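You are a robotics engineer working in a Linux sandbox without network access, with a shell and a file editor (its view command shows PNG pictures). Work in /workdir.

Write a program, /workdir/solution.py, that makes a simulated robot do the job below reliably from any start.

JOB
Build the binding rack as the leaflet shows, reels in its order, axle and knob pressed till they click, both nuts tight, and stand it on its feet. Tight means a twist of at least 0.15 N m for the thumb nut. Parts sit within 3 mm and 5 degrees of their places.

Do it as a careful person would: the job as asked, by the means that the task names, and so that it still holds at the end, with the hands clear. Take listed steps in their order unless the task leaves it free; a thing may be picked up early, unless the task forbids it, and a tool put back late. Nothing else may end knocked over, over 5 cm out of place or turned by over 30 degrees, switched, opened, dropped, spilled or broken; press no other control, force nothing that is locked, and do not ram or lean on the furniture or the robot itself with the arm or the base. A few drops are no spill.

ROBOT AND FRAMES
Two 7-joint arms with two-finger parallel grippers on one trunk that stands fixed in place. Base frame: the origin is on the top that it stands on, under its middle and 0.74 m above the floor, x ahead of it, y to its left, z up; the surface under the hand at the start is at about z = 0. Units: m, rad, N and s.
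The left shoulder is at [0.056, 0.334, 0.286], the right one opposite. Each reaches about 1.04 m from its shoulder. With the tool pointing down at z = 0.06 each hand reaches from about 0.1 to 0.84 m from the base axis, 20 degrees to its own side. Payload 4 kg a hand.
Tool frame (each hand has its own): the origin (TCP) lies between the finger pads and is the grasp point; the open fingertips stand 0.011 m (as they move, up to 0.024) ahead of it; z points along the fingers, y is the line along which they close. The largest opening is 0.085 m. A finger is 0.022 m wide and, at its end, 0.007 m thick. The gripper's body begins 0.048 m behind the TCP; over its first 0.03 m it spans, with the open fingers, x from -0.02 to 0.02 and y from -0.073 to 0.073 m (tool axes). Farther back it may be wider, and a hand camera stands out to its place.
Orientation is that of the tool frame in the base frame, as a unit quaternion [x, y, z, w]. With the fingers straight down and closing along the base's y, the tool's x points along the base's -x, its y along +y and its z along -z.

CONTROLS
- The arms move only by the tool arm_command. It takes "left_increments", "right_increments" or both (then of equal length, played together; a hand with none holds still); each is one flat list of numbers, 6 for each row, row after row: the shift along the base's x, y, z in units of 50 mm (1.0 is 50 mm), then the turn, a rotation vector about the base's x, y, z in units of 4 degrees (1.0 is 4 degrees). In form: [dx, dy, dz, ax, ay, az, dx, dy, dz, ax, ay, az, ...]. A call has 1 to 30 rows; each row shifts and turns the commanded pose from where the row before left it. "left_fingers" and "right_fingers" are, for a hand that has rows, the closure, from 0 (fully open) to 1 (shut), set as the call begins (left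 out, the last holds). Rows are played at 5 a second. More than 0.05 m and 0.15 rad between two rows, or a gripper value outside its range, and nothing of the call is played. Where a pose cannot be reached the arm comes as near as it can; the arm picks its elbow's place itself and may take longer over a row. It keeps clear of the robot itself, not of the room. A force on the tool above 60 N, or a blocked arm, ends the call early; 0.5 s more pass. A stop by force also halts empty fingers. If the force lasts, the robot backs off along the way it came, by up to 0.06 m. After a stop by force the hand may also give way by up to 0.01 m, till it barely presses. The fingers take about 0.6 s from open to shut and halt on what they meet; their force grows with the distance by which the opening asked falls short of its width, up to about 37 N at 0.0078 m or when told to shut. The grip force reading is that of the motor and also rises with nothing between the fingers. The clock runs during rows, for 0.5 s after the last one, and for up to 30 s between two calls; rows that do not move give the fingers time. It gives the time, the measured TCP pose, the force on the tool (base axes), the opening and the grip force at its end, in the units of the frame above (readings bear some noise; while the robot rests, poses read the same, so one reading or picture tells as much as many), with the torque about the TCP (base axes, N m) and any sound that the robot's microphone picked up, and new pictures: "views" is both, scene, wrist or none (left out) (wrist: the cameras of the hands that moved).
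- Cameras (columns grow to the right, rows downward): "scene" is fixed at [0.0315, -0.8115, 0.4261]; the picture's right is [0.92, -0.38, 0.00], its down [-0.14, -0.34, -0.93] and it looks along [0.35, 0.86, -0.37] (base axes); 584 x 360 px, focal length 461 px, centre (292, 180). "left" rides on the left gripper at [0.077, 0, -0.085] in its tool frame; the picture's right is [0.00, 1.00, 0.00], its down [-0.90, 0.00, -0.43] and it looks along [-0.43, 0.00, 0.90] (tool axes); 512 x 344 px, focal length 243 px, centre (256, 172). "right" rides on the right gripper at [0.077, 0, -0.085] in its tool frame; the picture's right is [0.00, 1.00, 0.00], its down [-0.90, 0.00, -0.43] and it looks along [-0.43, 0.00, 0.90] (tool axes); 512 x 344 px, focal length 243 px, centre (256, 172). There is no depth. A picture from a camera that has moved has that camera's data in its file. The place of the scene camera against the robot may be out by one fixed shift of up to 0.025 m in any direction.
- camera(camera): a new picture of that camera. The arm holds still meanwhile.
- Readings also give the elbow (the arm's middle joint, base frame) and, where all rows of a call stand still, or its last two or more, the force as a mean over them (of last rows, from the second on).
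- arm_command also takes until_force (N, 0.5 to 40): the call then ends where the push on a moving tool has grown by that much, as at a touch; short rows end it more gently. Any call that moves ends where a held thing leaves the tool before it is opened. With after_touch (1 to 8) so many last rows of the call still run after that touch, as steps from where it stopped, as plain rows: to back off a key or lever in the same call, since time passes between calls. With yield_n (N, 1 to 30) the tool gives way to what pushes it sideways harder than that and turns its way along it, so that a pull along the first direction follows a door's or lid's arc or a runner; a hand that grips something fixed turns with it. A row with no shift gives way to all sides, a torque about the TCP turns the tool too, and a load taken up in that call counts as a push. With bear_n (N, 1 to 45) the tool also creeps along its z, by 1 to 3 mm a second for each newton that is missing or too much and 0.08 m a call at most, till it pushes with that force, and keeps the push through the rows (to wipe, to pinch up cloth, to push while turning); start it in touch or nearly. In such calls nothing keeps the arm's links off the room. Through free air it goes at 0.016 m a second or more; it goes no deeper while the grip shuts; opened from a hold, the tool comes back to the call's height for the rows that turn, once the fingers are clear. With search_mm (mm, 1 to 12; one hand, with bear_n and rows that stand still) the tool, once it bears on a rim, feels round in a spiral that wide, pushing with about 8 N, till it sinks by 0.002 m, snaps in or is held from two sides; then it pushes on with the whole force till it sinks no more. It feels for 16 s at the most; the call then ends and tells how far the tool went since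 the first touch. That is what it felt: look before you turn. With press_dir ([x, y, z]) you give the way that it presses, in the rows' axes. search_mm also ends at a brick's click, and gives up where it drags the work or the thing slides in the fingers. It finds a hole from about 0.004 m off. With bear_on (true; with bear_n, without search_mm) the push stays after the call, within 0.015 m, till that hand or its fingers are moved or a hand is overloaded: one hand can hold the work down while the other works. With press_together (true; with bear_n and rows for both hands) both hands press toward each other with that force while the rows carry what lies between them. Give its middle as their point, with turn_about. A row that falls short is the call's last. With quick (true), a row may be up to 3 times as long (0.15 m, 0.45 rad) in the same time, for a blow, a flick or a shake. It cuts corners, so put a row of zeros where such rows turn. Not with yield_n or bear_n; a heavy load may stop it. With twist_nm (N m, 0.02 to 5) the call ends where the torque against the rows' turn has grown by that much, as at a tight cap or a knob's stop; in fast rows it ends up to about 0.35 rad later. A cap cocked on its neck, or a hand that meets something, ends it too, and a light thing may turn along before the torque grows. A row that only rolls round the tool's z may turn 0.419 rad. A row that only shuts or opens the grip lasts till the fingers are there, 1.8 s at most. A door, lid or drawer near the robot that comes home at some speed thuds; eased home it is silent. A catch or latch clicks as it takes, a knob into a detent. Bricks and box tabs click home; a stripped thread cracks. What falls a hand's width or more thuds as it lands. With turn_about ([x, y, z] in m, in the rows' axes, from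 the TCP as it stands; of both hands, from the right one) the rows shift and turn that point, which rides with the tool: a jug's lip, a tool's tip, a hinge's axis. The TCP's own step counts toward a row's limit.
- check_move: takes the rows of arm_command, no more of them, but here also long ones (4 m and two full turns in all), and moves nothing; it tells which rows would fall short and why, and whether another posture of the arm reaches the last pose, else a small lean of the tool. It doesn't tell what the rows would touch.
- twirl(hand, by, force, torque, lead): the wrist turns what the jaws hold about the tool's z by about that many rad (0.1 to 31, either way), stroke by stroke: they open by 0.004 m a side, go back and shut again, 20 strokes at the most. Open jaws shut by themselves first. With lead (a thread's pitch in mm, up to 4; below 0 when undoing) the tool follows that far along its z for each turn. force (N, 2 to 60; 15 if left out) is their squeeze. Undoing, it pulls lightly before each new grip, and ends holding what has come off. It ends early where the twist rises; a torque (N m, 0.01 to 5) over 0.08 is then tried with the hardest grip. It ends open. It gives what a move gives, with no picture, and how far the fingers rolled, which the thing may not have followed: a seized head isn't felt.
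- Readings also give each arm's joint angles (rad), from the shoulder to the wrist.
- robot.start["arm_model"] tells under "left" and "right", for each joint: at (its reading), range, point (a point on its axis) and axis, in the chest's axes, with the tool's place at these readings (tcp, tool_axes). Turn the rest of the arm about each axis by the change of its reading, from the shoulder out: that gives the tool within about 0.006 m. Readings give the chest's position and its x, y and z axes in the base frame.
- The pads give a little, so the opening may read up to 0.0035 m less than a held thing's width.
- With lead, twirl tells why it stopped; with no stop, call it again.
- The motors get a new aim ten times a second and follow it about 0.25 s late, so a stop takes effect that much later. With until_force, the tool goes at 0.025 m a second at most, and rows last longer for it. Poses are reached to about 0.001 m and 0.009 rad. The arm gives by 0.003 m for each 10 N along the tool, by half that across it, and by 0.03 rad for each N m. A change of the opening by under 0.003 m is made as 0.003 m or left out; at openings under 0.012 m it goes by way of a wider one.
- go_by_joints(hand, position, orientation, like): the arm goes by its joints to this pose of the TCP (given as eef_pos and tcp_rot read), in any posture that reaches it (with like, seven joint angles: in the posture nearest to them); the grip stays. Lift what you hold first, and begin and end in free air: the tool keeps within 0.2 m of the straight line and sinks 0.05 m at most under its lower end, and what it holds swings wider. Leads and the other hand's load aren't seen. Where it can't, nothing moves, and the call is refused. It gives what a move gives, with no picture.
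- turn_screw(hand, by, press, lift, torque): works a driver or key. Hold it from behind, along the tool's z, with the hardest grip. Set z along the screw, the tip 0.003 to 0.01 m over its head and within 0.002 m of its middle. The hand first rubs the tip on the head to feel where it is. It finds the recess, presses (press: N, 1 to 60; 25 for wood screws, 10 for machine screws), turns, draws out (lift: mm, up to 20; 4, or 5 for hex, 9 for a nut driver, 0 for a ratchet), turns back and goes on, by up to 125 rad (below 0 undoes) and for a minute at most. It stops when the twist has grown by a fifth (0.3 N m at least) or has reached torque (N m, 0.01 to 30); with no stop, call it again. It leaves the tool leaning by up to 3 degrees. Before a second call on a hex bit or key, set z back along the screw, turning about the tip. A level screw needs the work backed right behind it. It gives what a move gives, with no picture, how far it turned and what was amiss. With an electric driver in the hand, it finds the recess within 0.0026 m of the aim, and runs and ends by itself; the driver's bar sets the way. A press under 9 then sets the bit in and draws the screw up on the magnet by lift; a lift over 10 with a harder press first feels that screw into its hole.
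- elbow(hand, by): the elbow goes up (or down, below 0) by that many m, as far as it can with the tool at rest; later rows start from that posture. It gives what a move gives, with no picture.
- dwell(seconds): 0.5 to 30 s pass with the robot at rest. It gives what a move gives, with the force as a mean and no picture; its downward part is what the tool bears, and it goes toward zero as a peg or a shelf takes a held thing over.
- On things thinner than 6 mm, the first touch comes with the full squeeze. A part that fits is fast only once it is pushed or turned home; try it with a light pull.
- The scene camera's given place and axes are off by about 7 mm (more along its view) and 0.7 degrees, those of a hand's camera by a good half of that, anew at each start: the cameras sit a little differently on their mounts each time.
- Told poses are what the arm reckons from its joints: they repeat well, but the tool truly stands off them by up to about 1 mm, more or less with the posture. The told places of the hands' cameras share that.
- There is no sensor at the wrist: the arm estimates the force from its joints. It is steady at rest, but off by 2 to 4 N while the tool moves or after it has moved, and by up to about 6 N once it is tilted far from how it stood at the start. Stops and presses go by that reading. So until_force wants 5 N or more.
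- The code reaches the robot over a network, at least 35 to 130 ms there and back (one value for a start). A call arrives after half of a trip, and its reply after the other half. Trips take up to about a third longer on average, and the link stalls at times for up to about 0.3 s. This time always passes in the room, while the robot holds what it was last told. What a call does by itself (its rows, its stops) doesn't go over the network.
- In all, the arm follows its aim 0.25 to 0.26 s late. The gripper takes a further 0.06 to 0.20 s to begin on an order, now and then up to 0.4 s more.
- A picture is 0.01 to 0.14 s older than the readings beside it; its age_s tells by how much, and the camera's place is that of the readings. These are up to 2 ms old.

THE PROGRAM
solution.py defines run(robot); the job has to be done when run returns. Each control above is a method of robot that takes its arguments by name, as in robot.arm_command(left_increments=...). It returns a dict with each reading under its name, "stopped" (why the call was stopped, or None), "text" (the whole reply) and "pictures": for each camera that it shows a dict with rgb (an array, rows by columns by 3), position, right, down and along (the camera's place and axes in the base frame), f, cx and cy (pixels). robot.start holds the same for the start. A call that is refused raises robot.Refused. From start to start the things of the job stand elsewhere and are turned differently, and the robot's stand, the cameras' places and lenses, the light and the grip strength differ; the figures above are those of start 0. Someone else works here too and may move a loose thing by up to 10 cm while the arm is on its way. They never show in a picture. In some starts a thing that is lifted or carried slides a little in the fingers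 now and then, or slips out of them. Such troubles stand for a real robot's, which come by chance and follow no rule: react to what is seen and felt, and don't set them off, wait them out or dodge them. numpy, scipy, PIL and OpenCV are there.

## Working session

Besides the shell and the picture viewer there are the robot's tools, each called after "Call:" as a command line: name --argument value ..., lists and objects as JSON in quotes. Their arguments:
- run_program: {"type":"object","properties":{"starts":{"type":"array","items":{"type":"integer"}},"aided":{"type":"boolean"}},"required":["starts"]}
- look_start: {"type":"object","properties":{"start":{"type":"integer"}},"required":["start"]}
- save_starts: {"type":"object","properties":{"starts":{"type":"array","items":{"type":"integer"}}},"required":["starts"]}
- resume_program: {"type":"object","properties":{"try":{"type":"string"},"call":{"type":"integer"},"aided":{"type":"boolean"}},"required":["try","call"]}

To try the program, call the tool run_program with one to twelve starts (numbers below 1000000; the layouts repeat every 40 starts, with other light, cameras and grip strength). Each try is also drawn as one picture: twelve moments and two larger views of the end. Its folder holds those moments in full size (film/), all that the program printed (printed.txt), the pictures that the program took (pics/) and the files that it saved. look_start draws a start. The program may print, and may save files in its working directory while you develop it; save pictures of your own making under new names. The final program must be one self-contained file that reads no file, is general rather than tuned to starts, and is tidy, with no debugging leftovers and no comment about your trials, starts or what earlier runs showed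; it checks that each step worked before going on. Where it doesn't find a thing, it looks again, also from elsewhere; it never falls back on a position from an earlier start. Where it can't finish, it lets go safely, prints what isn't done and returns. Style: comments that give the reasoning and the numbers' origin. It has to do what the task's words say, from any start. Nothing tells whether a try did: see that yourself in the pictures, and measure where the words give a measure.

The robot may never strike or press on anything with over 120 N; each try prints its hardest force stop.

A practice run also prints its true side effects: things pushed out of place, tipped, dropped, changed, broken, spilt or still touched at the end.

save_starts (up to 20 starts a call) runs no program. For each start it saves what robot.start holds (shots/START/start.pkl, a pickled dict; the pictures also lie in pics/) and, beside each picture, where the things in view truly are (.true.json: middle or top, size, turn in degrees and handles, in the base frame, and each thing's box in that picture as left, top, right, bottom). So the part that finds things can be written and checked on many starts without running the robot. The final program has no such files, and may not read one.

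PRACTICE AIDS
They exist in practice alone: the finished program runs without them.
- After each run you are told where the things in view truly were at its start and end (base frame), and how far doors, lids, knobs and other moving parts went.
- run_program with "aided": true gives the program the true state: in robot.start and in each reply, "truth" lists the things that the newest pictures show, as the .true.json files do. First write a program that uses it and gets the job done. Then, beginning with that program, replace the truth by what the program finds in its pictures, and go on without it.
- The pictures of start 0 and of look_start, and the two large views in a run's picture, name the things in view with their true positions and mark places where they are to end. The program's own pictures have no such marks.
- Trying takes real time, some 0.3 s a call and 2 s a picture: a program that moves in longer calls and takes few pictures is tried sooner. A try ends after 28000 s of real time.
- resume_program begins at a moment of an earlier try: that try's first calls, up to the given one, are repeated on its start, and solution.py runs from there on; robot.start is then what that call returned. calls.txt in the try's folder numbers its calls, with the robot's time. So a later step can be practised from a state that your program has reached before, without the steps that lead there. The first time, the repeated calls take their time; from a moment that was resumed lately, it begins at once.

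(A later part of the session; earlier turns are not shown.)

```bash
cd /workdir && cat src/c_things.py src/d_view.py src/e_motion.py
```

```text
# ------------------------------------------------------------------ the things on the bench
def circle(radius, count, middle=(0, 0, 0)):
    """Points of a level circle, and their outward normals."""
    normals = np.array([level(a) for a in (np.arange(count) + 0.5) * 2 * np.pi / count])
    return middle + radius * normals, normals


def border(corners, spacing):
    """Points along a level, anticlockwise polygon, clear of its corners, and their normals."""
    points, normals = [], []
    for a, b in zip(corners, np.roll(corners, -1, axis=0)):
        count = max(1, int(np.linalg.norm(b - a) / spacing))
        points += [a + (b - a) * share for share in (np.arange(count) + 1) / (count + 1)]
        normals += [np.cross(unit(b - a), Z)] * count
    return np.array(points), np.array(normals)


def cylinder_outline(eye, radius, bottom, top, roundings=(0, 0)):
    """The silhouette of an upright cylinder: points, tangents and directions out of it."""
    rim, normals = circle(radius, 12 + int(radius / 0.001))
    faces_eye = ((eye - rim) * normals).sum(1) > 0
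    points, tangents, out = [], [], []
    for z, up, rounding in zip((bottom, top), (-1, 1), roundings):
        # It runs along a rim where just one of the two faces there shows.
        shows = faces_eye != (up * (eye[2] - z) > 0)
        tangents.append(np.cross(Z, normals[shows]))
        out.append(normals[shows] + up * Z)
        # On a rounded rim, it runs where the ray grazes the rounding.
        core = rim[shows] + z * Z - rounding * out[-1]
        grazed = unit(np.cross(tangents[-1], core - eye))
        points.append(core + rounding * grazed * np.sign((grazed * out[-1]).sum(1, keepdims=True)))
    if np.hypot(*eye[:2]) > 1.5 * radius:
        zs = line([bottom], [top], 0.005)[1:-1]
        for sign in (-1, 1):
            normal = level(heading(eye) + sign * np.arccos(radius / np.hypot(*eye[:2])))
            points.append(radius * normal + zs * Z)
            tangents.append(np.tile(Z, (len(zs), 1)))
            out.append(np.tile(normal, (len(zs), 1)))
    return np.vstack(points), np.vstack(tangents), np.vstack(out)


CHEEK_SHAPE = np.array(
    [(-STEM_HALF, BAR_TOP, 0), (-BAR_HALF, BAR_TOP, 0), (-BAR_HALF, FOOT, 0), (BAR_HALF, FOOT, 0),
     (BAR_HALF, BAR_TOP, 0), (STEM_HALF, BAR_TOP, 0)]
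    + [(STEM_HALF * np.cos(a), STEM_TOP * np.sin(a), 0) for a in np.linspace(0, np.pi, 13)])
HOLDER_SHAPE = np.array([(-1, -1, 0), (1, -1, 0), (1, 1, 0), (-1, 1, 0)]) * [*HOLDER_HALF, 0]
# The sheet's own frame (x to the right, y up the page) on its stand, which faces along -x.
SHEET = Pose((0, 0, 0.007), np.column_stack([-Y, turn(Y, -LEAFLET_SLOPE) @ X, turn(Y, -LEAFLET_SLOPE) @ Z]))
SHEET_SHAPE = np.array([(-0.5, 0, 0), (0.5, 0, 0), (0.5, 1, 0), (-0.5, 1, 0)]) * [LEAFLET_W, LEAFLET_H, 0]
BOARDS = {'frame': (CHEEK_SHAPE, BOARD), 'cheek': (CHEEK_SHAPE, BOARD), 'holder': (HOLDER_SHAPE, HOLDER_H)}
HOLES = {'frame': [(0 * Z, 0.0042)], 'cheek': [(0 * Z, 0.006)] + [(rod, 0.0038) for rod in RODS], 'holder': []}
AXLE_PIECES = [(COLLAR_R, AXLE_STUB, AXLE_STUB + COLLAR_H), (AXLE_R, AXLE_STUB + COLLAR_H, AXLE_LENGTH)]
HOLDER_SEATS = [('axle', Pose((SOCKET_X, 0, HOLDER_H - AXLE_STUB)))] + [
    ('sleeve', Pose((x, 0, HOLDER_H))) for x in PEG_XS]
SMALL_PARTS = {'spacer': 5, 'nut': 2, 'knob': 1}
ONE_WAY = ('axle', 'knob')       # the other turned parts go on with either end first


@functools.cache
def own_balls(kind):
    """Spheres that fill a thing, in its own frame."""
    if kind == 'leaflet':
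        # The sheet rises from its foot along x; its stand fills the room behind it.
        sheet = [SHEET.at((x, y, -0.010)) for y in np.linspace(0.008, LEAFLET_H - 0.008, 14)
                 for x in np.linspace(-1, 1, 19) * (LEAFLET_W / 2 - 0.01)]
        stand = [(x, y, z) for y in (-0.195, 0.195) for z in np.arange(0.015, 0.24, 0.028)
                 for x in np.arange(0.04 + z / np.tan(LEAFLET_SLOPE), 0.21, 0.028)]
        return balls(sheet + stand, 0.018)
    if kind == 'holder':
        (x, y), pegs = HOLDER_HALF, [(x, 0, z) for x in PEG_XS for z in np.arange(0.02, PEG_TOP, 0.006)]
        return np.vstack([slab_balls(-x, x, -y, y, HOLDER_H), balls(pegs, 0.004)])
    if kind in BOARDS:
        rods = [balls(line(rod + BOARD * Z, rod + (TIP_Z - 0.002) * Z, 0.006), ROD_R + 0.0005)
                for rod in RODS if kind == 'frame']
        return np.vstack([slab_balls(-BAR_HALF, BAR_HALF, FOOT, BAR_TOP, BOARD),
                          slab_balls(-STEM_HALF, STEM_HALF, BAR_TOP - 0.01, STEM_TOP, BOARD)] + rods)
    radius, height, _ = TURNED[kind]
    if height > 3 * radius:
        return balls(line(0.6 * radius * Z, (height - 0.6 * radius) * Z, radius), 1.08 * radius)
    r = min(height / 2, 0.008)
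    return np.vstack([balls(circle(radius - r, int(4 * radius / r), z * Z)[0], r + 0.001)
                      for z in np.unique([r, height / 2, height - r])]
                     + [balls(height / 2 * Z, min(radius, height / 2))])


class Thing:
    """A part, the holder or the leaflet. Its origin is on its underside, with z up.

    A thing that sits on another one rides with it: its seat is then its pose on that carrier.
    """

    def __init__(self, kind, pose, colour=None):
        self.kind, self.colour = kind, colour
        self.name = f'{colour} {kind}' if colour else kind
        self.carrier, self.seat, self.riders = None, pose, []
        self.lost = False            # it is not where the pose says
        self.askew = False           # it leans on something, or lies on top of it
        self.mishaps = 0             # how often it was held so badly that it had to be put down
        self.turned = 0.0            # how far a nut has been screwed on
        self.gripped = None          # the fingers' opening when they took it

    @property
    def pose(self):
        return self.carrier.pose @ self.seat if self.carrier else self.seat

    @pose.setter
    def pose(self, pose):
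        self.seat = self.carrier.pose.inverse() @ pose if self.carrier else pose

    def put_on(self, carrier, seat):
        """Make it a rider of a carrier, or (None) a loose thing again."""
        if self.carrier:
            self.carrier.riders.remove(self)
        if carrier:
            carrier.riders.append(self)
        self.carrier, self.seat = carrier, seat

    @property
    def height(self):
        return {**BOARDS, **TURNED, 'leaflet': (0, 0)}[self.kind][1]

    @property
    def middle(self):
        return self.pose.at((0, (FOOT + STEM_TOP) / 2 * (self.kind in ('frame', 'cheek')), self.height / 2))

    @property
    def fallen(self):
        return abs(self.pose.R[2, 2]) < 0.5

    def balls(self):
        own = own_balls(self.kind)
        return balls(self.pose.at(own[:, :3]), own[:, 3])

    def boxes(self, pose):
        """Boxes round it and its riders, for it standing at this pose."""
        if self.kind in BOARDS:
            top = TIP_Z if self.kind == 'frame' else BOARD
            own = [box(-BAR_HALF, BAR_HALF, FOOT, BAR_TOP, 0, BOARD, pose),
                   box(-STEM_HALF, STEM_HALF, BAR_TOP, STEM_TOP, 0, BOARD, pose)]
            own += [box(x - ROD_R, x + ROD_R, y - ROD_R, y + ROD_R, 0, top, pose) for x, y, _ in RODS]
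        else:
            # Two crossed boxes hug a round part better than one.
            r = TURNED[self.kind][0]
            own = [box(-r, r, -0.7 * r, 0.7 * r, 0, self.height, pose),
                   box(-0.7 * r, 0.7 * r, -r, r, 0, self.height, pose)]
        return own + [b for rider in self.riders for b in rider.boxes(pose @ rider.seat)]

    def outline(self, eye):
        """The edges that show from eye: points, tangents and directions out of the thing."""
        pose = self.pose
        eye = pose.local(eye)
        if self.kind == 'leaflet':
            points, out = border(SHEET_SHAPE, 0.01)
            points, tangents, out = SHEET.at(points), np.cross(Z, out) @ SHEET.R.T, out @ SHEET.R.T
        elif self.kind in BOARDS:
            # A board's sides lie in shade or in light, so only its top face has sure edges.
            points, out = border(BOARDS[self.kind][0], 0.005)
            for middle, radius in HOLES[self.kind] * (not self.riders and not self.carrier):
                rim, normals = circle(radius, 10, middle)
                points, out = np.vstack([points, rim]), np.vstack([out, -normals])
            points = points + self.height * Z * (eye[2] > 0)
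            tangents = np.cross(Z, out)
        else:
            pieces = AXLE_PIECES if self.kind == 'axle' else [
                (TURNED[self.kind][0], 0, self.height, ROUNDINGS.get(self.kind, (0, 0)))]
            points, tangents, out = map(np.vstack, zip(*(cylinder_outline(eye, *p) for p in pieces)))
            if self.kind == 'reel':
                # The tape is wound narrower than the flanges, so only their rims count.
                rims = tangents[:, 2] == 0
                points, tangents, out = points[rims], tangents[rims], out[rims]
            if self.kind == 'axle' and not self.fallen:
                # The shaft hides the far part of the collar. Its own sides, steel against
                # grey, are too vague to outvote the collar, so only their ends count.
                behind = (points @ flat(eye) < 0) & (np.abs(points @ level(heading(eye) + np.pi / 2)) < 0.007)
                up = points[:, 2] - AXLE_STUB - COLLAR_H
                keep = np.where(up > 0, (up < 0.03) | (points[:, 2] > AXLE_LENGTH - 0.015), ~behind)
                points, tangents, out = points[keep], tangents[keep], out[keep]
        return pose.at(points), tangents @ pose.R.T, out @ pose.R.T


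def spheres_of(things):
    return np.vstack([thing.balls() for thing in things] + [np.zeros((0, 4))])


@contextlib.contextmanager
def supposing(thing, pose):
    """Think of a thing as being somewhere else for a moment."""
    seat, thing.pose = thing.seat, pose
    try:
        yield
    finally:
        thing.seat = seat


# ------------------------------------------------------------------------------- pictures
class View:
    """One picture, with the camera's true pose and what hides parts of it.

    mount is this camera's error on its mount (shift and turn in its own axes). It is shared
    between the camera's views, so calibrating it corrects them all.
    """

    def __init__(self, picture, mount, tool, opening, robot_parts):
        self.rgb = picture['rgb']
        self.smooth = cv2.GaussianBlur(self.rgb.astype(np.float32), (0, 0), 0.7)
        axes = np.array([picture['right'], picture['down'], picture['along']]).T
        self.told = Pose(picture['position'], Rotation.from_matrix(axes).as_matrix())
        self.f, self.centre = picture['f'], np.array([picture['cx'], picture['cy']]) - 0.5
        self.mount, self.tool, self.opening, self.robot_parts = mount, tool, opening, robot_parts

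    @property
    def camera(self):
        return self.told @ Pose(self.mount[:3], from_rotvec(self.mount[3:]))

    def project(self, points):
        local = self.camera.local(points)
        return self.centre + self.f * local[..., :2] / np.maximum(local[..., 2:], 1e-3)

    def at_height(self, pixels, z):
        """Where the rays through these pixels meet a level plane."""
        camera, pixels = self.camera, np.asarray(pixels, float)
        rays = np.concatenate([(pixels - self.centre) / self.f, np.ones_like(pixels[..., :1])], -1) @ camera.R.T
        return camera.p + rays * (z - camera.p[2]) / np.minimum(rays[..., 2:], -1e-3)

    def sample(self, points, image=None):
        """Colours at a two-dimensional array of points."""
        return read(self.smooth if image is None else image, self.project(points))

    def sees(self, points, blockers=None, border=3):
        """Which points are in the picture and not behind the fingers, the robot or blockers."""
        shape, points = np.shape(points)[:-1], np.reshape(points, (-1, 3))
        pixels, eye = self.project(points), self.camera.p
        seen = ((pixels > border) & (pixels < np.array(self.rgb.shape[1::-1]) - 1 - border)).all(1)
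        inside = np.flatnonzero(seen)
        start = self.tool.local(eye)
        span = self.tool.local(points[inside]) - start
        span[np.abs(span) < 1e-9] = 1e-9
        for pose, half in hand_boxes(self.opening)[:5]:
            a, b = (pose.p - half - 0.0015 - start) / span, (pose.p + half + 0.0015 - start) / span
            enter, leave = np.minimum(a, b).max(1), np.maximum(a, b).min(1)
            seen[inside[(enter < leave) & (enter < 1) & (leave > 0)]] = False
        spheres = self.robot_parts if blockers is None else np.vstack([self.robot_parts, blockers])
        rays, to_spheres = (points[inside] - eye).astype(np.float32), (spheres[:, :3] - eye).astype(np.float32)
        lengths = np.linalg.norm(rays, axis=1, keepdims=True)
        along = rays / lengths @ to_spheres.T
        limit = np.sqrt(np.maximum((to_spheres ** 2).sum(1) - spheres[:, 3] ** 2, 0)).astype(np.float32)
        seen[inside[((along > limit) & (along < lengths)).any(1)]] = False
        return seen.reshape(shape)


def read(image, pixels):
    pixels = np.clip(pixels, -1e4, 1e4).astype(np.float32)
    return cv2.remap(image, pixels[..., 0], pixels[..., 1], cv2.INTER_LINEAR, borderMode=cv2.BORDER_REPLICATE)


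def plane_grid(xs, ys, z=0.0):
    """Points of a level grid: x along the rows' index, y along the columns'."""
    return np.stack([*np.meshgrid(xs, ys, indexing='ij'), np.full((len(xs), len(ys)), z)], -1)


def hsv(colours):
    """Hue in degrees (red lies at 0, from -60 up), saturation and brightness."""
    colours = np.asarray(colours, np.float32)
    h, s, v = cv2.cvtColor(colours.reshape(-1, 1, 3), cv2.COLOR_RGB2HSV).reshape(-1, 3).T
    return (a.reshape(colours.shape[:-1]) for a in (np.where(h > 315, h - 360, h), s, v))


def find_corner(views):
    """x of the wall ahead and y of the wall on the left (None where not seen).

    Both run along the base's axes, and show as lines where grey bench meets brown panelling.
    """
    cell = 0.005
    xs, ys = np.arange(-0.1, 0.9, cell), np.arange(-0.7, 0.95, cell)
    grid, votes = plane_grid(xs, ys), [np.zeros(len(xs)), np.zeros(len(ys))]
    for view in views:
        hue, saturation, bright = hsv(view.sample(grid))
        seen = view.sees(grid)
        bench = seen & (saturation < 0.35) & (bright > 30)
        wall = seen & (saturation > 0.55) & (hue > 5) & (hue < 42)
        for axis in (0, 1):
            edge = np.all([np.roll(bench, k, axis) for k in (1, 3, 6)]
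                          + [np.roll(wall, -k, axis) for k in (1, 3, 6, 15)], axis=0)
            votes[axis] += edge.sum(1 - axis)
    corner = []
    for values, count, least in zip((xs, ys), votes, (0.6, 0.36)):
        count = np.convolve(count * (values > least) * (values < values[-16]), [1, 1, 1], 'same')
        corner.append(values[count.argmax()] if count.max() > 20 else None)
    return corner


# ------------------------------------------------------------------------ moving the hands
class Way:
    """A planned run of one hand through some poses, with its first and last posture."""

    def __init__(self, cost, hand, poses, q, q_end, tag):
        self.cost, self.hand, self.poses, self.q, self.q_end, self.tag = cost, hand, poses, q, q_end, tag


class Hands:
    """The robot's controls, with planning against what is known of the bench."""

    def __init__(self, robot):
        self.robot, self.reading = robot, robot.start
        self.arms = {hand: Arm(robot.start, hand) for hand in HANDS}
        self.mounts = {hand: np.zeros(6) for hand in HANDS}
        self.held = dict.fromkeys(HANDS)         # the thing in each hand
        self.hold = dict.fromkeys(HANDS)         # and its pose in the tool frame
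        self.way_out = dict.fromkeys(HANDS)      # see withdraw()
        self.things = []
        self.heard = []
        # Until they are seen, the walls count as just clear of the arms, and all up to the
        # top of the axle as solid.
        reach = np.vstack([self.body(hand) for hand in HANDS])
        self.corner = (reach[:, :2] + reach[:, 3:]).max(0).clip(min=(0.64, 0.39))
        self.floor = OVER_ALL

    # ---- state
    def pose(self, hand):
        return Pose(self.reading[hand + '_eef_pos'],
                    Rotation.from_quat(self.reading[hand + '_tcp_rot']).as_matrix())

    def joints(self, hand):
        return np.array(self.reading[hand + '_joint angles'])

    def opening(self, hand):
        return self.reading[hand + '_gripper_width']

    def force(self, hand):
        return np.array(self.reading[hand + '_ft_force'])

    def body(self, hand):
        return self.arms[hand].body(self.joints(hand), self.opening(hand))

    def call(self, control, **arguments):
        self.reading = getattr(self.robot, control)(**arguments)
        self.heard += [text[6:].strip() for text in self.reading['text'].splitlines()
                       if text.startswith('heard:')]
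        for hand, thing in self.held.items():
            if thing is not None:
                thing.pose = self.pose(hand) @ self.hold[hand]
        return self.reading['stopped']

    def view(self, hand, picture):
        return View(picture, self.mounts[hand], self.pose(hand), self.opening(hand),
                    np.vstack([MAST, self.arms[hand].column, self.body(other(hand))]))

    def look(self, hand):
        """A picture from this hand, once it has come to rest."""
        self.rest(hand)
        return self.view(hand, self.robot.camera(camera=hand)['pictures'][hand])

    # ---- straight moves
    def rows(self, hand, rows, **options):
        """Play rows of (shift, rotation vector); gives the reason if the call was stopped."""
        rows = np.reshape(rows, (-1, 6)) / np.repeat([0.05, np.radians(4)], 3)
        for first in range(0, len(rows), 30):
            options[hand + '_increments'] = rows[first:first + 30].ravel().tolist()
            stopped = self.call('arm_command', **options)
            if stopped:
                return stopped
        return None

    def rest(self, hand, rows=1, **options):
        return self.rows(hand, np.zeros((rows, 6)), **options)

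    def move(self, hand, goal, step=0.02, touch=None):
        """Go straight to a pose. With touch (N), stop at such a push and tell if there was one."""
        now = self.pose(hand)
        change = np.append(goal.p - now.p, to_rotvec(goal.R @ now.R.T))
        shift, spin = now.distance(goal)
        count = int(max(shift / step, spin / 0.08)) + 1
        # Shorter first and last rows keep the lagging arm on the line and let it settle.
        shares = np.r_[0.5, np.ones(count - 1), 0.35, 0.15] / count
        stopped = self.rows(hand, np.outer(shares, change), **({'until_force': touch} if touch else {}))
        self.check_hold(hand)
        if stopped and not (touch and 'as much as was asked' in stopped):
            raise Trouble(f'the {hand} hand was {stopped}')
        if not stopped and not touch and self.pose(hand).distance(goal)[0] > 0.006:
            raise Trouble(f'the {hand} hand fell short of its goal')
        return bool(stopped)

    def settle(self, hand, goal, point=(0, 0, 0)):
        """Go to a pose, and bring one point of the tool frame as near to its place as can be.

        The controller ignores changes of under about 1 mm, so each correction rides on a
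        small hop.
        """
        self.move(hand, goal)
        for _ in range(3):
            self.rest(hand)
            error = goal.at(point) - self.pose(hand).at(point)
            if np.linalg.norm(error) < 0.0007:
                break
            self.rows(hand, [[*(error + 0.0015 * Z), 0, 0, 0], [0, 0, -0.0015, 0, 0, 0]])

    def roll(self, hand, angle, step=0.4, **options):
        """Roll about the tool's z, in rows of at most step; gives the reason if it was stopped."""
        count = int(abs(angle) / step) + 1
        return self.rows(hand, [[0, 0, 0, *self.pose(hand).R[:, 2] * angle / count]] * count + [[0] * 6], **options)

    def press(self, hand):
        """Push down harder and harder, then ease off; tells whether there was a click.

        The arm is springy, so that a step of 2 mm adds about 5 N. Push fits take 45 N at most.
        """
        self.heard.clear()
        top, free, steps = self.pose(hand).p[2], self.force(hand)[2], 0
        while not self.clicked() and self.force(hand)[2] - free < 50 and steps < 20:
            if self.rows(hand, [[0, 0, -0.002, 0, 0, 0], [0] * 6]):
                return self.clicked()
            steps += 1
        spring = self.pose(hand).p[2] - (top - 0.002 * steps)
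        self.rows(hand, [[0, 0, spring / 4, 0, 0, 0]] * 4 + [[0] * 6])
        return self.clicked()

    def clicked(self):
        return any('snap' in sound or 'click' in sound for sound in self.heard)

    def set_opening(self, hand, opening):
        if abs(self.opening(hand) - opening) > 0.002 or opening == 0:
            self.rest(hand, **{hand + '_fingers': float(np.clip(1 - opening / FULL_OPENING, 0, 1))})

    def check_hold(self, hand):
        thing = self.held[hand]
        if thing is not None and self.opening(hand) < min(thing.gripped - 0.003, 0.7 * thing.gripped):
            self.held[hand] = None
            thing.lost = True
            raise Trouble(f'the {thing.name} slipped out of the {hand} hand')

    def withdraw(self, hand):
        """Leave close quarters by the way in: straight up to a height, then to a pose.

        Whoever takes the hand close to something notes these in way_out, with the opening
        for empty fingers, so that it also gets out when a step breaks off.
        """
        if self.way_out[hand]:
            opening, height, pose = self.way_out[hand]
            if self.held[hand] is None:
                self.set_opening(hand, opening)
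            if self.pose(hand).p[2] < height - 0.003:
                self.move(hand, self.pose(hand).raised(height - self.pose(hand).p[2]), step=0.012)
            self.move(hand, pose)
            self.way_out[hand] = None

    # ---- planning
    def room(self, hand, opening=None, load=None, mate=None, others=None, without=None, snug=False):
        """The obstacles for one arm.

        load is (thing, its pose in the tool frame), and mate the thing that it goes onto or
        comes off. others are spheres for the other arm, if that is not where it will be.
        without is a thing to leave out. With snug, the fingers keep no margin from things.
        """
        if load is None and self.held[hand] is not None:
            load = self.held[hand], self.hold[hand]
        gone = load[0] if load else without
        carried = [gone, *gone.riders] if gone else []
        mates = [t for t in ([mate, *mate.riders] if mate else []) if t not in carried]
        things = spheres_of(t for t in self.things if t not in carried + mates and not t.lost)
        return Room(self.arms[hand], cores(things) if snug else things,
                    np.vstack([MAST, self.body(other(hand)) if others is None else others]),
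                    self.corner, self.floor, self.opening(hand) if opening is None else opening,
                    load[0].boxes(load[1]) if load else [], np.vstack([spheres_of(mates)] + [things] * snug))

    def ways(self, hand, options, **room):
        """Plan options of (cost, poses, tag); gives each option's best Way, the best first."""
        ways = {}
        if options:
            for cost, k, *ends in self.room(hand, **room).postures([o[:2] for o in options], self.joints(hand)):
                _, poses, tag = options[k]
                across = max(0, poses[-1].p[1] * (-1 if hand == 'left' else 1))
                ways.setdefault(k, Way(cost + 4 * across, hand, poses, *ends, tag))
        return sorted(ways.values(), key=lambda way: way.cost)

    def travel(self, hand, q, tight=False):
        """Go by the joints to a posture; False if no way is found.

        Unless things are tight, the way gives everything a berth, the other arm a wide one.
        """
        room = self.room(hand, others=self.body(other(hand)) + (0, 0, 0, 0 if tight else 0.02))
        path = room.path(self.joints(hand), q, 0.004 if tight else 0.015)
        for node in path or []:
            self.move_joints(hand, self.joints(hand), node)
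        return path is not None

    def move_joints(self, hand, q0, q1):
        """One straight move of the joints.

        go_by_joints takes a detour where the tool would stray 0.2 m from its line or sink
        0.05 m under its lower end, and refuses some moves. So a move is halved till it keeps
        well within those bounds and is accepted; a short one can also be made in rows.
        """
        _, _, p, R = self.arms[hand].forward(np.linspace(q0, q1, 11))
        strays = np.linalg.norm(p - np.linspace(p[0], p[-1], 11), axis=1).max()
        if strays < 0.1 and p[:, 2].min() > min(p[0, 2], p[-1, 2]) - 0.025:
            try:
                stopped = self.call('go_by_joints', hand=hand, position=p[-1].tolist(), like=q1.tolist(),
                                    orientation=Rotation.from_matrix(R[-1]).as_quat().tolist())
            except self.robot.Refused:
                if np.abs(q1 - q0).max() < 0.25:
                    self.move(hand, Pose(p[-1], R[-1]))
                    return
            else:
                self.check_hold(hand)
                if stopped:
                    raise Trouble(f'the {hand} arm was {stopped}')
                return
        self.move_joints(hand, q0, (q0 + q1) / 2)
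        self.move_joints(hand, (q0 + q1) / 2, q1)

    def reach(self, ways):
        """Go to the first pose of the best of these ways that a path leads to, if any."""
        tries = [(way, False) for way in ways[:6]] + [(way, True) for way in ways[:2]]
        return next((way for way, tight in tries if self.travel(way.hand, way.q, tight)), None)

    def view_options(self, target, distance, sides, leans=(0.0,)):
        """Poses that put a point in the middle of the picture; the first side is preferred."""
        options = []
        for side, lean in itertools.product(sides, leans):
            R = tool_axes(side, lean)
            pose = Pose(target - R @ (CAMERA_AT + distance * CAMERA_ALONG), R)
            options.append((abs(wrap(side - sides[0])) + 2 * abs(lean - leans[0]), [pose], None))
        return options


def other(hand):
    return HANDS[1 - HANDS.index(hand)]
```

```bash
cd /workdir && cat src/f_fit.py src/g_find.py
```

```text
# --------------------------------------------------------- measuring things by their edges
# How far a thing may be from where it is thought to be: shifts (m) and turns (rad).
ON_BENCH = np.array([0.02, 0.02, 1e-5, 1e-5, 1e-5, 0.2])
ASKEW = np.array([0.005, 0.005, 0.002, 0.15, 0.15, 0.15])
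ANYHOW = np.array([0.01, 0.01, 0.01, 0.4, 0.4, 0.4])
MOUNT_PLAY = np.array([0.004, 0.004, 0.008, 0.007, 0.007, 0.007])


def find_edges(view, points, tangents, out, reach):
    """Search across each outline point for the sharpest change of colour.

    Gives how far outward it lies (px), its contrast, and how many pixels the outline
    would move outward for a shift of the point along each axis.
    """
    camera = view.camera
    local = camera.local(points)
    slope = view.f / local[:, 2, None, None] * (
        camera.R.T[:2] - (local[:, :2] / local[:, 2:])[:, :, None] * camera.R.T[2])
    along = unit(np.einsum('nij,nj->ni', slope, tangents))
    normals = along[:, ::-1] * (1, -1)
    normals *= np.sign(np.einsum('ni,nij,nj->n', normals, slope, out))[:, None]
    steps = np.arange(-reach - 0.75, reach + 0.76, 0.25)
    across = view.project(points)[:, None] + steps[:, None] * normals[:, None]
    profile = sum(read(view.smooth, across + k * along[:, None]) for k in (-1, 0, 1)) / 3
    change = np.linalg.norm(profile[:, 6:] - profile[:, :-6], axis=2)
    steps = steps[3:-3]
    best = (change * np.exp(-0.5 * (steps / reach) ** 2)).argmax(1)
    # The middle of the peak's upper half is steadier than its very top.
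    peak = change[np.arange(len(best)), best]
    mass = np.maximum(change - 0.6 * peak[:, None], 0) * (np.abs(steps - steps[best, None]) <= 1.5) + 1e-9
    contrast = peak * ((best > 0) & (best < len(steps) - 1))
    return mass @ steps / mass.sum(1), contrast, np.einsum('ni,nij->nj', normals, slope)


def pad_outline(view):
    """The far edges and the tips of the finger pads, in the form of Thing.outline."""
    tip, half = finger_reach(view.opening) - 0.0004, FINGER_HALF - 0.0002
    edges = [(line((-half, y, tip - 0.005), (-half, y, tip - 0.026), 0.003), Z, -X) for y in (-1, 1)]
    edges += [(line((-0.007, y, tip), (0.007, y, tip), 0.002), X, Z) for y in (-1, 1)]
    points, tangents, out = (np.vstack([np.broadcast_to(edge[k], edge[0].shape) for edge in edges])
                             for k in range(3))
    return view.tool.at(points * (1, view.opening / 2, 1)), tangents @ view.tool.R.T, out @ view.tool.R.T


def fit(views, things, scene, play=ON_BENCH, tool=None, reaches=(8, 5, 3, 2, 2), calibrate=False):
    """Move things, with their riders, till their outlines lie on the edges in the views.

    scene is all that may hide them. play says how freely each thing moves along and about
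    the base's axes, or those of the tool that holds it. With calibrate, the cameras' mounts
    are fitted too: far things tell their turn, and the hand's own pads their shift. Gives
    for each thing the number of outline points in view, and the share that lie on an edge.
    """
    axes = tool.R if tool else np.eye(3)
    pivots = [tool.p if tool else thing.middle for thing in things]
    spheres = {t: t.balls() for t in scene if not t.lost}
    pieces = [(k, piece, np.vstack([np.zeros((0, 4))] + [
                  spheres[t] for t in spheres if t not in (piece, piece.carrier)]))
              for k, thing in enumerate(things) for piece in [thing, *thing.riders]]
    pieces += [(-1, None, None)] * calibrate
    mounts = list({id(view.mount): view.mount for view in views}.values()) if calibrate else []
    # Blur makes outlines look a little wide or narrow: a seventh unknown for each thing.
    spread = np.concatenate([np.append(play, 0.5)] * len(things) + [MOUNT_PLAY] * len(mounts))
    total = np.concatenate([np.zeros(7 * len(things))] + mounts)

    def equations(view, reach, k, piece, hiding):
        """Gains, misses, weights and owners for a piece of thing k in one view; k = -1 is the pads."""
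        camera = view.camera
        edges = pad_outline(view) if k < 0 else piece.outline(camera.p)
        seen = slice(None) if k < 0 else view.sees(edges[0], hiding, border=reach + 2)
        points, tangents, out = (a[seen] for a in edges)
        if len(points) < 4:
            return None
        miss, contrast, gain = find_edges(view, points, tangents, out, reach * (2 if k < 0 else 1))
        J = np.zeros((len(points), len(total)))
        if k >= 0:
            J[:, 7 * k:7 * k + 7] = np.hstack(
                [gain @ axes, np.cross(points - pivots[k], gain) @ axes, np.ones((len(points), 1))])
            miss = miss - total[7 * k + 6]
        for m, mount in enumerate(mounts):
            if mount is view.mount:
                J[:, 7 * len(things) + 6 * m:][:, :6] = -np.hstack(
                    [gain @ camera.R, np.cross(points - camera.p, gain) @ camera.R])
        # An edge counts as met within 0.8 px, or close up within the 0.5 mm that parts are true to.
        slack = np.maximum(0.8, 0.0005 * np.linalg.norm(gain, axis=1))
        return J, miss, slack, np.clip((contrast - 3) / 12, 0, 1), np.full(len(points), k)

    for reach in reaches:
        parts = list(filter(None, (equations(view, reach, *piece) for view in views for piece in pieces)))
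        if not parts:
            return [(0, 0.0)] * len(things)
        J, miss, slack, weight, owner = map(np.concatenate, zip(*parts))
        step = np.zeros(len(total))
        for scale in np.geomspace(reach, 0.2 * reach, 6):
            robust = weight / (1 + ((miss - J @ step) / scale) ** 2)
            step = np.linalg.solve(J.T @ (robust[:, None] * J) + np.diag(spread ** -2),
                                   J.T @ (robust * miss) - total / spread ** 2)
        total += step
        for k, (thing, pivot) in enumerate(zip(things, pivots)):
            shift, spin = axes @ step[7 * k:7 * k + 3], from_rotvec(axes @ step[7 * k + 3:7 * k + 6])
            thing.pose = Pose(pivot + shift, spin) @ thing.pose.moved(-pivot)
            pivots[k] = pivot + shift
        for m, mount in enumerate(mounts):
            mount += step[7 * len(things) + 6 * m:][:6]
    on_edge = (np.abs(miss - J @ step) < slack) & (weight > 0.25)
    return [((owner == k).sum(), on_edge[owner == k].sum() / max((owner == k).sum(), 1))
            for k in range(len(things))]


def least_share(thing):
    """How much of a thing's outline has to be found. On a crowded frame, parts shade each other's edges."""
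    return 0.45 if len(thing.riders) > 5 else 0.55


def refit(views, thing, scene, guesses=None, tool=None):
    """Correct one thing's pose, if most of its outline is found; None if too little is in view.

    guesses are (pose to set out from, play, by how much it has to beat those before it).
    A wide search can latch onto a neighbour's edge and a narrow one fall short, so each
    guess gets several.
    """
    before = best = thing.pose
    best_share, most = 0, 0
    for (pose, play, lead), reaches in itertools.product(
            guesses or [(before, ASKEW if thing.askew else ON_BENCH, 0.07)],
            ((3, 2, 2), (6, 4, 3, 2), (10, 6, 4, 3, 2))):
        thing.pose = pose
        count, share = fit(views, [thing], scene, play, tool, reaches)[0]
        most = max(most, count)
        if count >= 8 and share > max(least_share(thing), best_share + lead):
            best, best_share = thing.pose, share
    thing.pose = best
    return best is not before if most >= 8 else None


# ---------------------------------------------------------------- finding things by colour
CELL = 0.002


def balanced(view):
    """The picture with the bench's grey set to 100, whatever the light and the colour cast."""
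    _, saturation, bright = hsv(view.smooth[:200:4, ::4])
    grey = view.smooth[:200:4, ::4][(saturation < 0.25) & (bright > 50) & (bright < 200)]
    return view.smooth * (100 / np.median(grey, axis=0) if len(grey) > 200 else 0.85).astype(np.float32)


class Map:
    """A patch of the bench from above, at height z: the median of the views that see it.

    What stands higher shows at another place in each view, and so drops out.
    """

    def __init__(self, views, low, high, z, hiding):
        self.grid = plane_grid(np.arange(low[0], high[0], CELL), np.arange(low[1], high[1], CELL), z)
        size, hiding, layers = self.grid.shape[1::-1], spheres_of(hiding), []
        coarse = cv2.resize(self.grid, (size[0] // 4, size[1] // 4), interpolation=cv2.INTER_AREA)
        for view in views:
            layers.append(view.sample(self.grid, balanced(view)))
            layers[-1][cv2.resize(view.sees(coarse, hiding).astype(np.float32), size) < 0.99] = np.inf
        layers = np.sort(layers, axis=0)
        count = np.isfinite(layers).sum(0, keepdims=True)
        self.seen = count[0, :, :, 0] > 0
        self.rgb = sum(np.take_along_axis(layers, k.clip(0), 0)[0] for k in ((count - 1) // 2, count // 2)) / 2
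        self.rgb[~self.seen] = 100
        self.hue, self.saturation, self.bright = hsv(self.rgb)

    def mean(self, values, stencil):
        """Mean of values under a stencil laid on each cell, and the share of it that is seen."""
        def under(a):
            return cv2.filter2D(a.astype(np.float32), -1, (stencil / stencil.sum()).astype(np.float32),
                                borderType=cv2.BORDER_CONSTANT)
        share = under(self.seen)
        return under(values * self.seen) / np.maximum(share, 0.01), share

    def match(self, values, inside, outside):
        """How much more of values lies inside a shape than round it; 0 where little is seen."""
        (within, share), (around, _) = self.mean(values, inside), self.mean(values, outside)
        return (within - around) * np.clip(share / 0.8, 0, 1)

    def looks_like(self, thing):
        """How much each cell has the colour of this thing, from 0 to 1."""
        if thing.kind in BOARDS:
            return (self.hue > 15) & (self.hue < 39) & (self.saturation > 0.3) & (self.saturation < 0.75)
        if thing.kind == 'reel':
            return has_colour(self.hue, self.saturation, thing.colour)
        return np.minimum(np.abs(np.log(self.against_bench())).max(2) / 0.35, 1)

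    def against_bench(self):
        """Each cell's colour over that of the bench round it, which may lie in shadow."""
        rgb = self.rgb.clip(1, 255)
        return rgb / cv2.medianBlur(rgb.astype(np.uint8), 29)

    def peaks(self, score, least):
        """Cells of the local best scores, the best first."""
        top, cells = (score == cv2.dilate(score, np.ones((21, 21)))) & (score > least), []
        for cell in sorted(zip(*np.nonzero(top)), key=lambda cell: -score[cell]):
            if all(np.hypot(*np.subtract(cell, better)) > 10 for better in cells):
                cells.append(cell)
        return cells


def ring(inner, outer):
    reach = int(outer / CELL)
    distance = np.hypot(*np.mgrid[-reach:reach + 1, -reach:reach + 1]) * CELL
    return (distance >= inner) & (distance <= outer)


def resting_poses(kind, fallen=False):
    """A thing's attitudes on the bench, over the origin. A fallen one has its own x up."""
    if kind in BOARDS:
        return [lying(0 * Z, yaw) for yaw in np.radians(np.arange(0, 180 if kind == 'holder' else 360, 6))]
    if not fallen:
        return [Pose()]
    radius, height, _ = TURNED[kind]
    side = Pose((height / 2, 0, radius + 0.002 * (kind == 'axle')), turn(Y, -np.pi / 2))
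    return [lying(0 * Z, yaw) @ side
            for yaw in np.radians(np.arange(0, 360 if kind in ONE_WAY else 180, 4 if height > 0.05 else 15))]


def flipped(pose, thing):
    """A turned part's pose with its ends swapped; what is its own x stays."""
    return pose @ Pose(thing.height * Z, turn(X, np.pi))


def find_shapes(bench, model, poses, least):
    """Places where the bench shows a thing's shape and colour: (score, thing), the best first."""
    if model.kind in BOARDS:
        shape = BOARDS[model.kind][0]
    else:
        shape = np.vstack([circle(TURNED[model.kind][0], 16, z * Z)[0] for z in (0, model.height)])
    values, reach = bench.looks_like(model), 75
    best, best_pose = np.zeros(values.shape, np.float32), np.zeros(values.shape, int)
    for k, pose in enumerate(poses):
        corners = np.round(pose.at(shape)[:, 1::-1] / CELL + reach).astype(np.int32)
        inside = np.zeros((2 * reach + 1,) * 2, np.uint8)
        cv2.fillPoly(inside, [corners if model.kind in BOARDS else cv2.convexHull(corners)], 1)
        score = bench.match(values, inside, cv2.dilate(inside, ring(0, 0.016).astype(np.uint8)) - inside)
        best_pose[score > best] = k
        best = np.maximum(best, score)
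    return [(best[cell], Thing(model.kind, poses[best_pose[cell]].moved(flat(bench.grid[cell])), model.colour))
            for cell in bench.peaks(best, least)]


def has_colour(hue, saturation, colour):
    return (np.abs(hue - REEL_HUES[colour]) < {'red': 13, 'yellow': 9}.get(colour, 25)) & (saturation > 0.3)


def find_reels(bench):
    found = []
    for colour in REEL_HUES:
        score = bench.match(has_colour(bench.hue, bench.saturation, colour), ring(0.008, 0.027), ring(0.042, 0.054))
        found += [(score[cell], Thing('reel', lying(flat(bench.grid[cell])), colour))
                  for cell in bench.peaks(score, 0.6)]
    return found


def find_small_parts(bench):
    """Spacers, nuts and the knob: spots that differ from the bench round them.

    Against the bench, brass has at least 1.5 times as much green as blue. A spacer has
    at least 1.14 times as much red as green, and the knob is just dark.
    """
    ratio = bench.against_bench()
    score = bench.match(bench.looks_like(Thing('spacer', Pose())), ring(0, 0.011), ring(0.021, 0.029))
    tints = np.dstack([bench.mean(ratio[..., k], ring(0, 0.010))[0] for k in range(3)])
    found = []
    for cell in bench.peaks(score, 0.6):
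        red, green, blue = tints[cell]
        if green > 1.35 * blue or green < 0.75:
            kind = 'nut' if green > 1.35 * blue else 'spacer' if red > 1.075 * green else 'knob'
            found.append((score[cell], Thing(kind, lying(flat(bench.grid[cell])))))
    return found


def find_leaflet(views, corner):
    """Slide the sheet's border along the wall ahead till it is white inside and darker outside."""
    places = plane_grid(corner[0] - np.arange(0.15, 0.30, 0.006),
                        corner[1] - np.arange(0.2, BENCH_WIDTH - 0.2, 0.006)).reshape(-1, 3)
    points, out = border(SHEET_SHAPE, 0.03)
    score = np.zeros(len(places))
    for view in views:
        white = balanced(view).min(2)
        inside, outside = (view.sample(places[:, None] + SHEET.at(points + k * out), white) for k in (-0.007, 0.007))
        score += np.clip(inside - outside, -40, 40).mean(1)
    return Thing('leaflet', lying(places[score.argmax()]))


def read_leaflet(views, leaflet):
    """The reels' colours in their order, or None if the views leave any doubt."""
    sheet, colours = leaflet.pose @ SHEET, list(REEL_HUES)
    spots = sheet.at(np.array(LEAFLET_REELS)[:, None] + [(0, y, 0) for y in (-0.006, 0, 0.006)])
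    votes = np.zeros((4, 4))
    for view in views:
        hue, saturation, _ = hsv(view.sample(spots, balanced(view)))
        seen = view.sees(spots) & (sheet.local(view.camera.p)[2] > 0.1)
        for k, colour in enumerate(colours):
            votes[:, k] += (seen & has_colour(hue, saturation + 0.05, colour)).sum(1)
    first, second = np.sort(votes)[:, :-3:-1].T
    if len(set(votes.argmax(1))) == 4 and (first >= 3 + 2 * second).all():
        return [colours[k] for k in votes.argmax(1)]
    return None


def support(views, thing, scene):
    """The share of a thing's outline that lies on edges just where it is thought to be."""
    with supposing(thing, thing.pose):
        count, share = fit(views, [thing], scene, play=ON_BENCH.clip(max=0.001), reaches=(2.5,))[0]
    return share * min(1, count / 12)


def room_taken(thing, others, gap=0.0):
    """Whether a thing would stand where one of these things, or sets of spheres, is."""
    own = spheres_of([thing, *thing.riders])
    cloud = np.vstack([o if isinstance(o, np.ndarray) else o.balls() for o in others] + [np.zeros((0, 4))])
    apart = np.linalg.norm(own[:, None, :3] - cloud[:, :3], axis=2) - own[:, 3:] - cloud[:, 3]
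    return bool((apart < gap).any())


def detect(views, low, high, kinds, known, robot_parts, least=0.55):
    """Things of these kinds that stand on the bench between two corners, besides the known.

    Colour proposes them; they count once their outline fits. The likeliest come first.
    """
    tall = [t for t in known if t.height > 0.05 or t.kind in ('frame', 'leaflet')]
    proposals = []
    if kinds & {'cheek', 'holder', 'reel'}:
        bench = Map(views, low, high, 0.015, tall)
        proposals += find_reels(bench) if 'reel' in kinds else []
        for kind in sorted(kinds & {'cheek', 'holder'}):
            proposals += find_shapes(bench, Thing(kind, Pose()), resting_poses(kind), 0.66)
    if kinds & {'spacer', 'nut', 'knob'}:
        proposals += find_small_parts(Map(views, low, high, 0.008, tall))
    found = {}
    for score, thing in sorted(proposals, key=lambda proposal: -proposal[0]):
        if not room_taken(thing, [*known, *found, robot_parts], -0.012):
            count, share = fit(views, [thing], known, reaches=(6, 4, 3, 2))[0]
            if count >= 12 and share >= least:
                found[thing] = score * share
    return sorted(found, key=lambda thing: -found[thing])


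class Search:
    """Looks for one missing thing between two corners, besides the known ones.

    It may have been moved, or have fallen and ended in any attitude, on or against anything.
    """

    # Ranges of hue, saturation and brightness (the bench has 100); the second is for glare.
    BROWN = [((-10, 0.18, 0), (25, 1, 92)), ((-20, 0.1, 0), (20, 1, 110))]
    LOOKS = {'spacer': BROWN, 'sleeve': BROWN, 'knob': [((-60, 0, 0), (360, 0.3, 62))],
             'nut': [((25, 0.58, 20), (65, 1, np.inf)), ((37, 0.35, 20), (65, 1, np.inf))]}

    def __init__(self, views, low, high, thing, known, robot_parts):
        self.views, self.low, self.high, self.thing, self.known = views, low, high, thing, known
        self.cloud = np.vstack([spheres_of(known), robot_parts])
        self.masks = [self.mask(view) for view in views if thing.kind in (*self.LOOKS, 'reel')]

    def mask(self, view):
        """Where a picture has the thing's colour, with bores and glints filled in."""
        colours = np.dstack(list(hsv(balanced(view))))
        if self.thing.kind == 'reel':
            mask = has_colour(colours[..., 0], colours[..., 1], self.thing.colour)
        else:
            mask = np.any([((colours >= low) & (colours <= high)).all(2) for low, high in self.LOOKS[self.thing.kind]], 0)
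        return np.pad(cv2.morphologyEx(mask.astype(np.float32), cv2.MORPH_CLOSE, np.ones((7, 7)))[1:-1, 1:-1], 1)

    def votes(self, points):
        """For each point, how many views see it, and how many of those show the thing's colour there."""
        seen = np.array([view.sees(points, self.cloud) for view in self.views])
        shows = np.array([view.sample(points[None], mask)[0] > 0.5 for view, mask in zip(self.views, self.masks)])
        return seen.sum(0), (seen & shows).sum(0)

    def best(self, guesses, play):
        """Fit the thing from each of these poses; gives the best score (0 to 1) and its pose."""
        thing, best = self.thing, (0, None)
        for pose, reaches in itertools.product(guesses, ((4, 3, 2), (10, 6, 4, 3, 2))):
            with supposing(thing, pose):
                count, score = fit(self.views, [thing], self.known + thing.riders, play, reaches=reaches)[0]
                spheres = thing.balls()
                if count < 20 or room_taken(thing, [cores(self.cloud)], -0.004) or (spheres[:, 2] < 0).any():
                    continue
                if self.masks:
                    seen, coloured = self.votes(spheres[:, :3])
                    score *= 0.5 + min(coloured.sum() / max(seen.sum(), 1), 0.5)
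                if score > best[0]:
                    best = score, thing.pose
        return best

    def on_bench(self):
        """Poses, upright or fallen, in which the bench shows about the thing's shape."""
        thing, poses = self.thing, []
        tall = [t for t in self.known if t.height > 0.05 or t.kind in ('frame', 'leaflet')]
        bench = Map(self.views, self.low, self.high, min(TURNED.get(thing.kind, [BOARD])[0], 0.015), tall)
        for fallen in {'axle': [True]}.get(thing.kind, [False] + [True] * (thing.kind in TURNED)):
            poses += [found.pose for _, found in find_shapes(bench, thing, resting_poses(thing.kind, fallen), 0.25)
                      if not room_taken(found, [cores(self.cloud)], -0.007)][:5]
        # A fallen knob's shape does not tell its ends apart; its outline does.
        return poses + [flipped(pose, thing) for pose in poses if thing.kind == 'knob' and pose.R[2, 2] < 0.5]

    def coloured_points(self):
        """Points 4 mm apart, on the bench or on something, that have the thing's colour in most
        views that see them. A fourth column has a weight, which is 1 where all those views agree."""
        tree, found = cKDTree(self.cloud[:, :3]), [np.zeros((0, 4))]
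        size = min(max(2 * TURNED[self.thing.kind][0], self.thing.height), 0.06)
        for z in np.arange(0.002, TIP_Z + 0.02, 0.004):
            grid = plane_grid(*(np.arange(*ends, 0.004) for ends in zip(self.low, self.high)), z)
            points = grid[sum(view.sample(grid, mask) for view, mask in zip(self.views, self.masks)) > 1.5]
            distance, nearest = tree.query(points)
            gap = distance - self.cloud[nearest, 3]
            points = points[(gap > 0) & (np.minimum(gap, z) < size)][:20000]
            if len(points):
                seen, coloured = self.votes(points)
                share = coloured / np.maximum(seen, 1)
                found.append(np.column_stack([points, share ** 3])[(coloured >= 2) & (share > 0.6)])
        return np.vstack(found)

    def anywhere(self):
        """Poses in which the thing covers the most coloured points, at up to five places.

        Pairs of points suggest its middle and, for a sleeve, its axis. A short part is
        tried in all attitudes.
        """
        (radius, height, _), rng = TURNED[self.thing.kind], np.random.default_rng(0)
        attitudes = [Z] + [unit(level(a) + up * Z) for up, step, end in ((1, 60, 360), (0, 45, 180))
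                           for a in np.radians(np.arange(0, end, step))]
        attitudes += [-axis for axis in attitudes if self.thing.kind in ONE_WAY]
        left, poses = self.coloured_points(), []
        left = left[::1 + len(left) // 4000]
        for _ in range(5):
            if len(left) < 8:
                break
            points, weights = left[:, :3], left[:, 3]
            a, b = rng.choice(points, (2, 50000), p=weights / weights.sum())
            pairs = np.flatnonzero(np.linalg.norm(a - b, axis=1) < max(height, radius))[:800]
            offsets, axes = points - (a + b)[pairs, None] / 2, unit((a - b)[pairs] + 1e-6 * Z)
            along = np.einsum('npi,ni->np', offsets, axes)
            across = np.sqrt(np.maximum((offsets ** 2).sum(2) - along ** 2, 0))
            beyond = np.maximum(np.abs(along) - max(height / 2, radius), across - radius)
            k = ((beyond < 0) @ weights).argmax()
            middle = np.average(points, 0, weights * (beyond[k] < 0.002))
            poses += [Pose(middle - height / 2 * axis, swing(Z, axis + 1e-6 * X))
                      for axis in ([axes[k]] if height > 0.05 else attitudes)]
            left = left[beyond[k] > 0.008]
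        return poses

    def levelled(self, pose):
        """The pose nearest to this one in which a turned part rests on the bench alone."""
        kind, axis = self.thing.kind, pose.R[:, 2]
        rest = max(resting_poses(kind) + resting_poses(kind, True),
                   key=lambda rest: rest.R[:, 2] @ axis if kind in ONE_WAY else abs(rest.R[:, 2] @ axis))
        return rest.moved(flat(pose.at(self.thing.height / 2 * Z)))

    def result(self):
        """The thing's pose and whether it lies askew, or None."""
        guesses, least = self.on_bench(), least_share(self.thing) + 0.05
        score, pose = self.best(guesses, ON_BENCH)
        if score < 0.85 and self.thing.kind not in ('frame', 'holder'):
            free_score, free = self.best(guesses + (self.anywhere() if self.masks else []), ANYHOW)
            if free and self.thing.kind in TURNED:
                score, pose = max((score, pose), self.best([self.levelled(free)], ON_BENCH), key=lambda entry: entry[0])
            # With all that freedom, an outline has to fit clearly better to count.
            if free_score > max(score + 0.1, least):
                return free, True
        return (pose, False) if score > least else None


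def identify(views, corner, robot_parts):
    """All things of the job in a set of views, or None; calibrates the cameras on the way."""
    low, high = corner - (BENCH_DEPTH, BENCH_WIDTH), corner - 0.005
    leaflet = find_leaflet(views, corner)
    fit(views, [leaflet], [], reaches=(10, 6, 4))
    large = detect(views, low, high, {'reel', 'cheek', 'holder'}, [leaflet], robot_parts, least=0)
    if sorted(t.name for t in large) != sorted(['cheek', 'cheek', 'holder'] + [c + ' reel' for c in REEL_HUES]):
        return None
    fit(views, large, large + [leaflet], reaches=(8, 6, 4, 3), calibrate=True)
    if fit(views, [leaflet], [], play=ON_BENCH.clip(min=0.002), reaches=(5, 3, 2))[0][1] < 0.5:
        return None
    # Of the two cheeks, the frame is the one with rods.
    frame = max((t for t in large if t.kind == 'cheek'), key=lambda cheek: sum(
        support(views, Thing('rod', cheek.pose @ Pose(rod)), [leaflet]) for rod in RODS))
    frame.kind = frame.name = 'frame'
    # The holder's board looks the same both ways round; the parts on it do not.
    holder = next(t for t in large if t.kind == 'holder')
    holder.pose = max((holder.pose @ lying(0 * Z, yaw) for yaw in (0, np.pi)), key=lambda pose: sum(
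        support(views, Thing(kind, pose @ seat), [leaflet]) for kind, seat in HOLDER_SEATS))
    for kind, seat in HOLDER_SEATS:
        Thing(kind, seat).put_on(holder, seat)
    things = [leaflet] + large + holder.riders
    found = detect(views, low, high, {'spacer', 'nut', 'knob'}, things, robot_parts)
    small = [t for kind, count in SMALL_PARTS.items() for t in [t for t in found if t.kind == kind][:count]]
    if len(small) < sum(SMALL_PARTS.values()):
        return None
    fit(views, large + small, things + small, reaches=(4, 3, 2, 2), calibrate=True)
    return things + small
```

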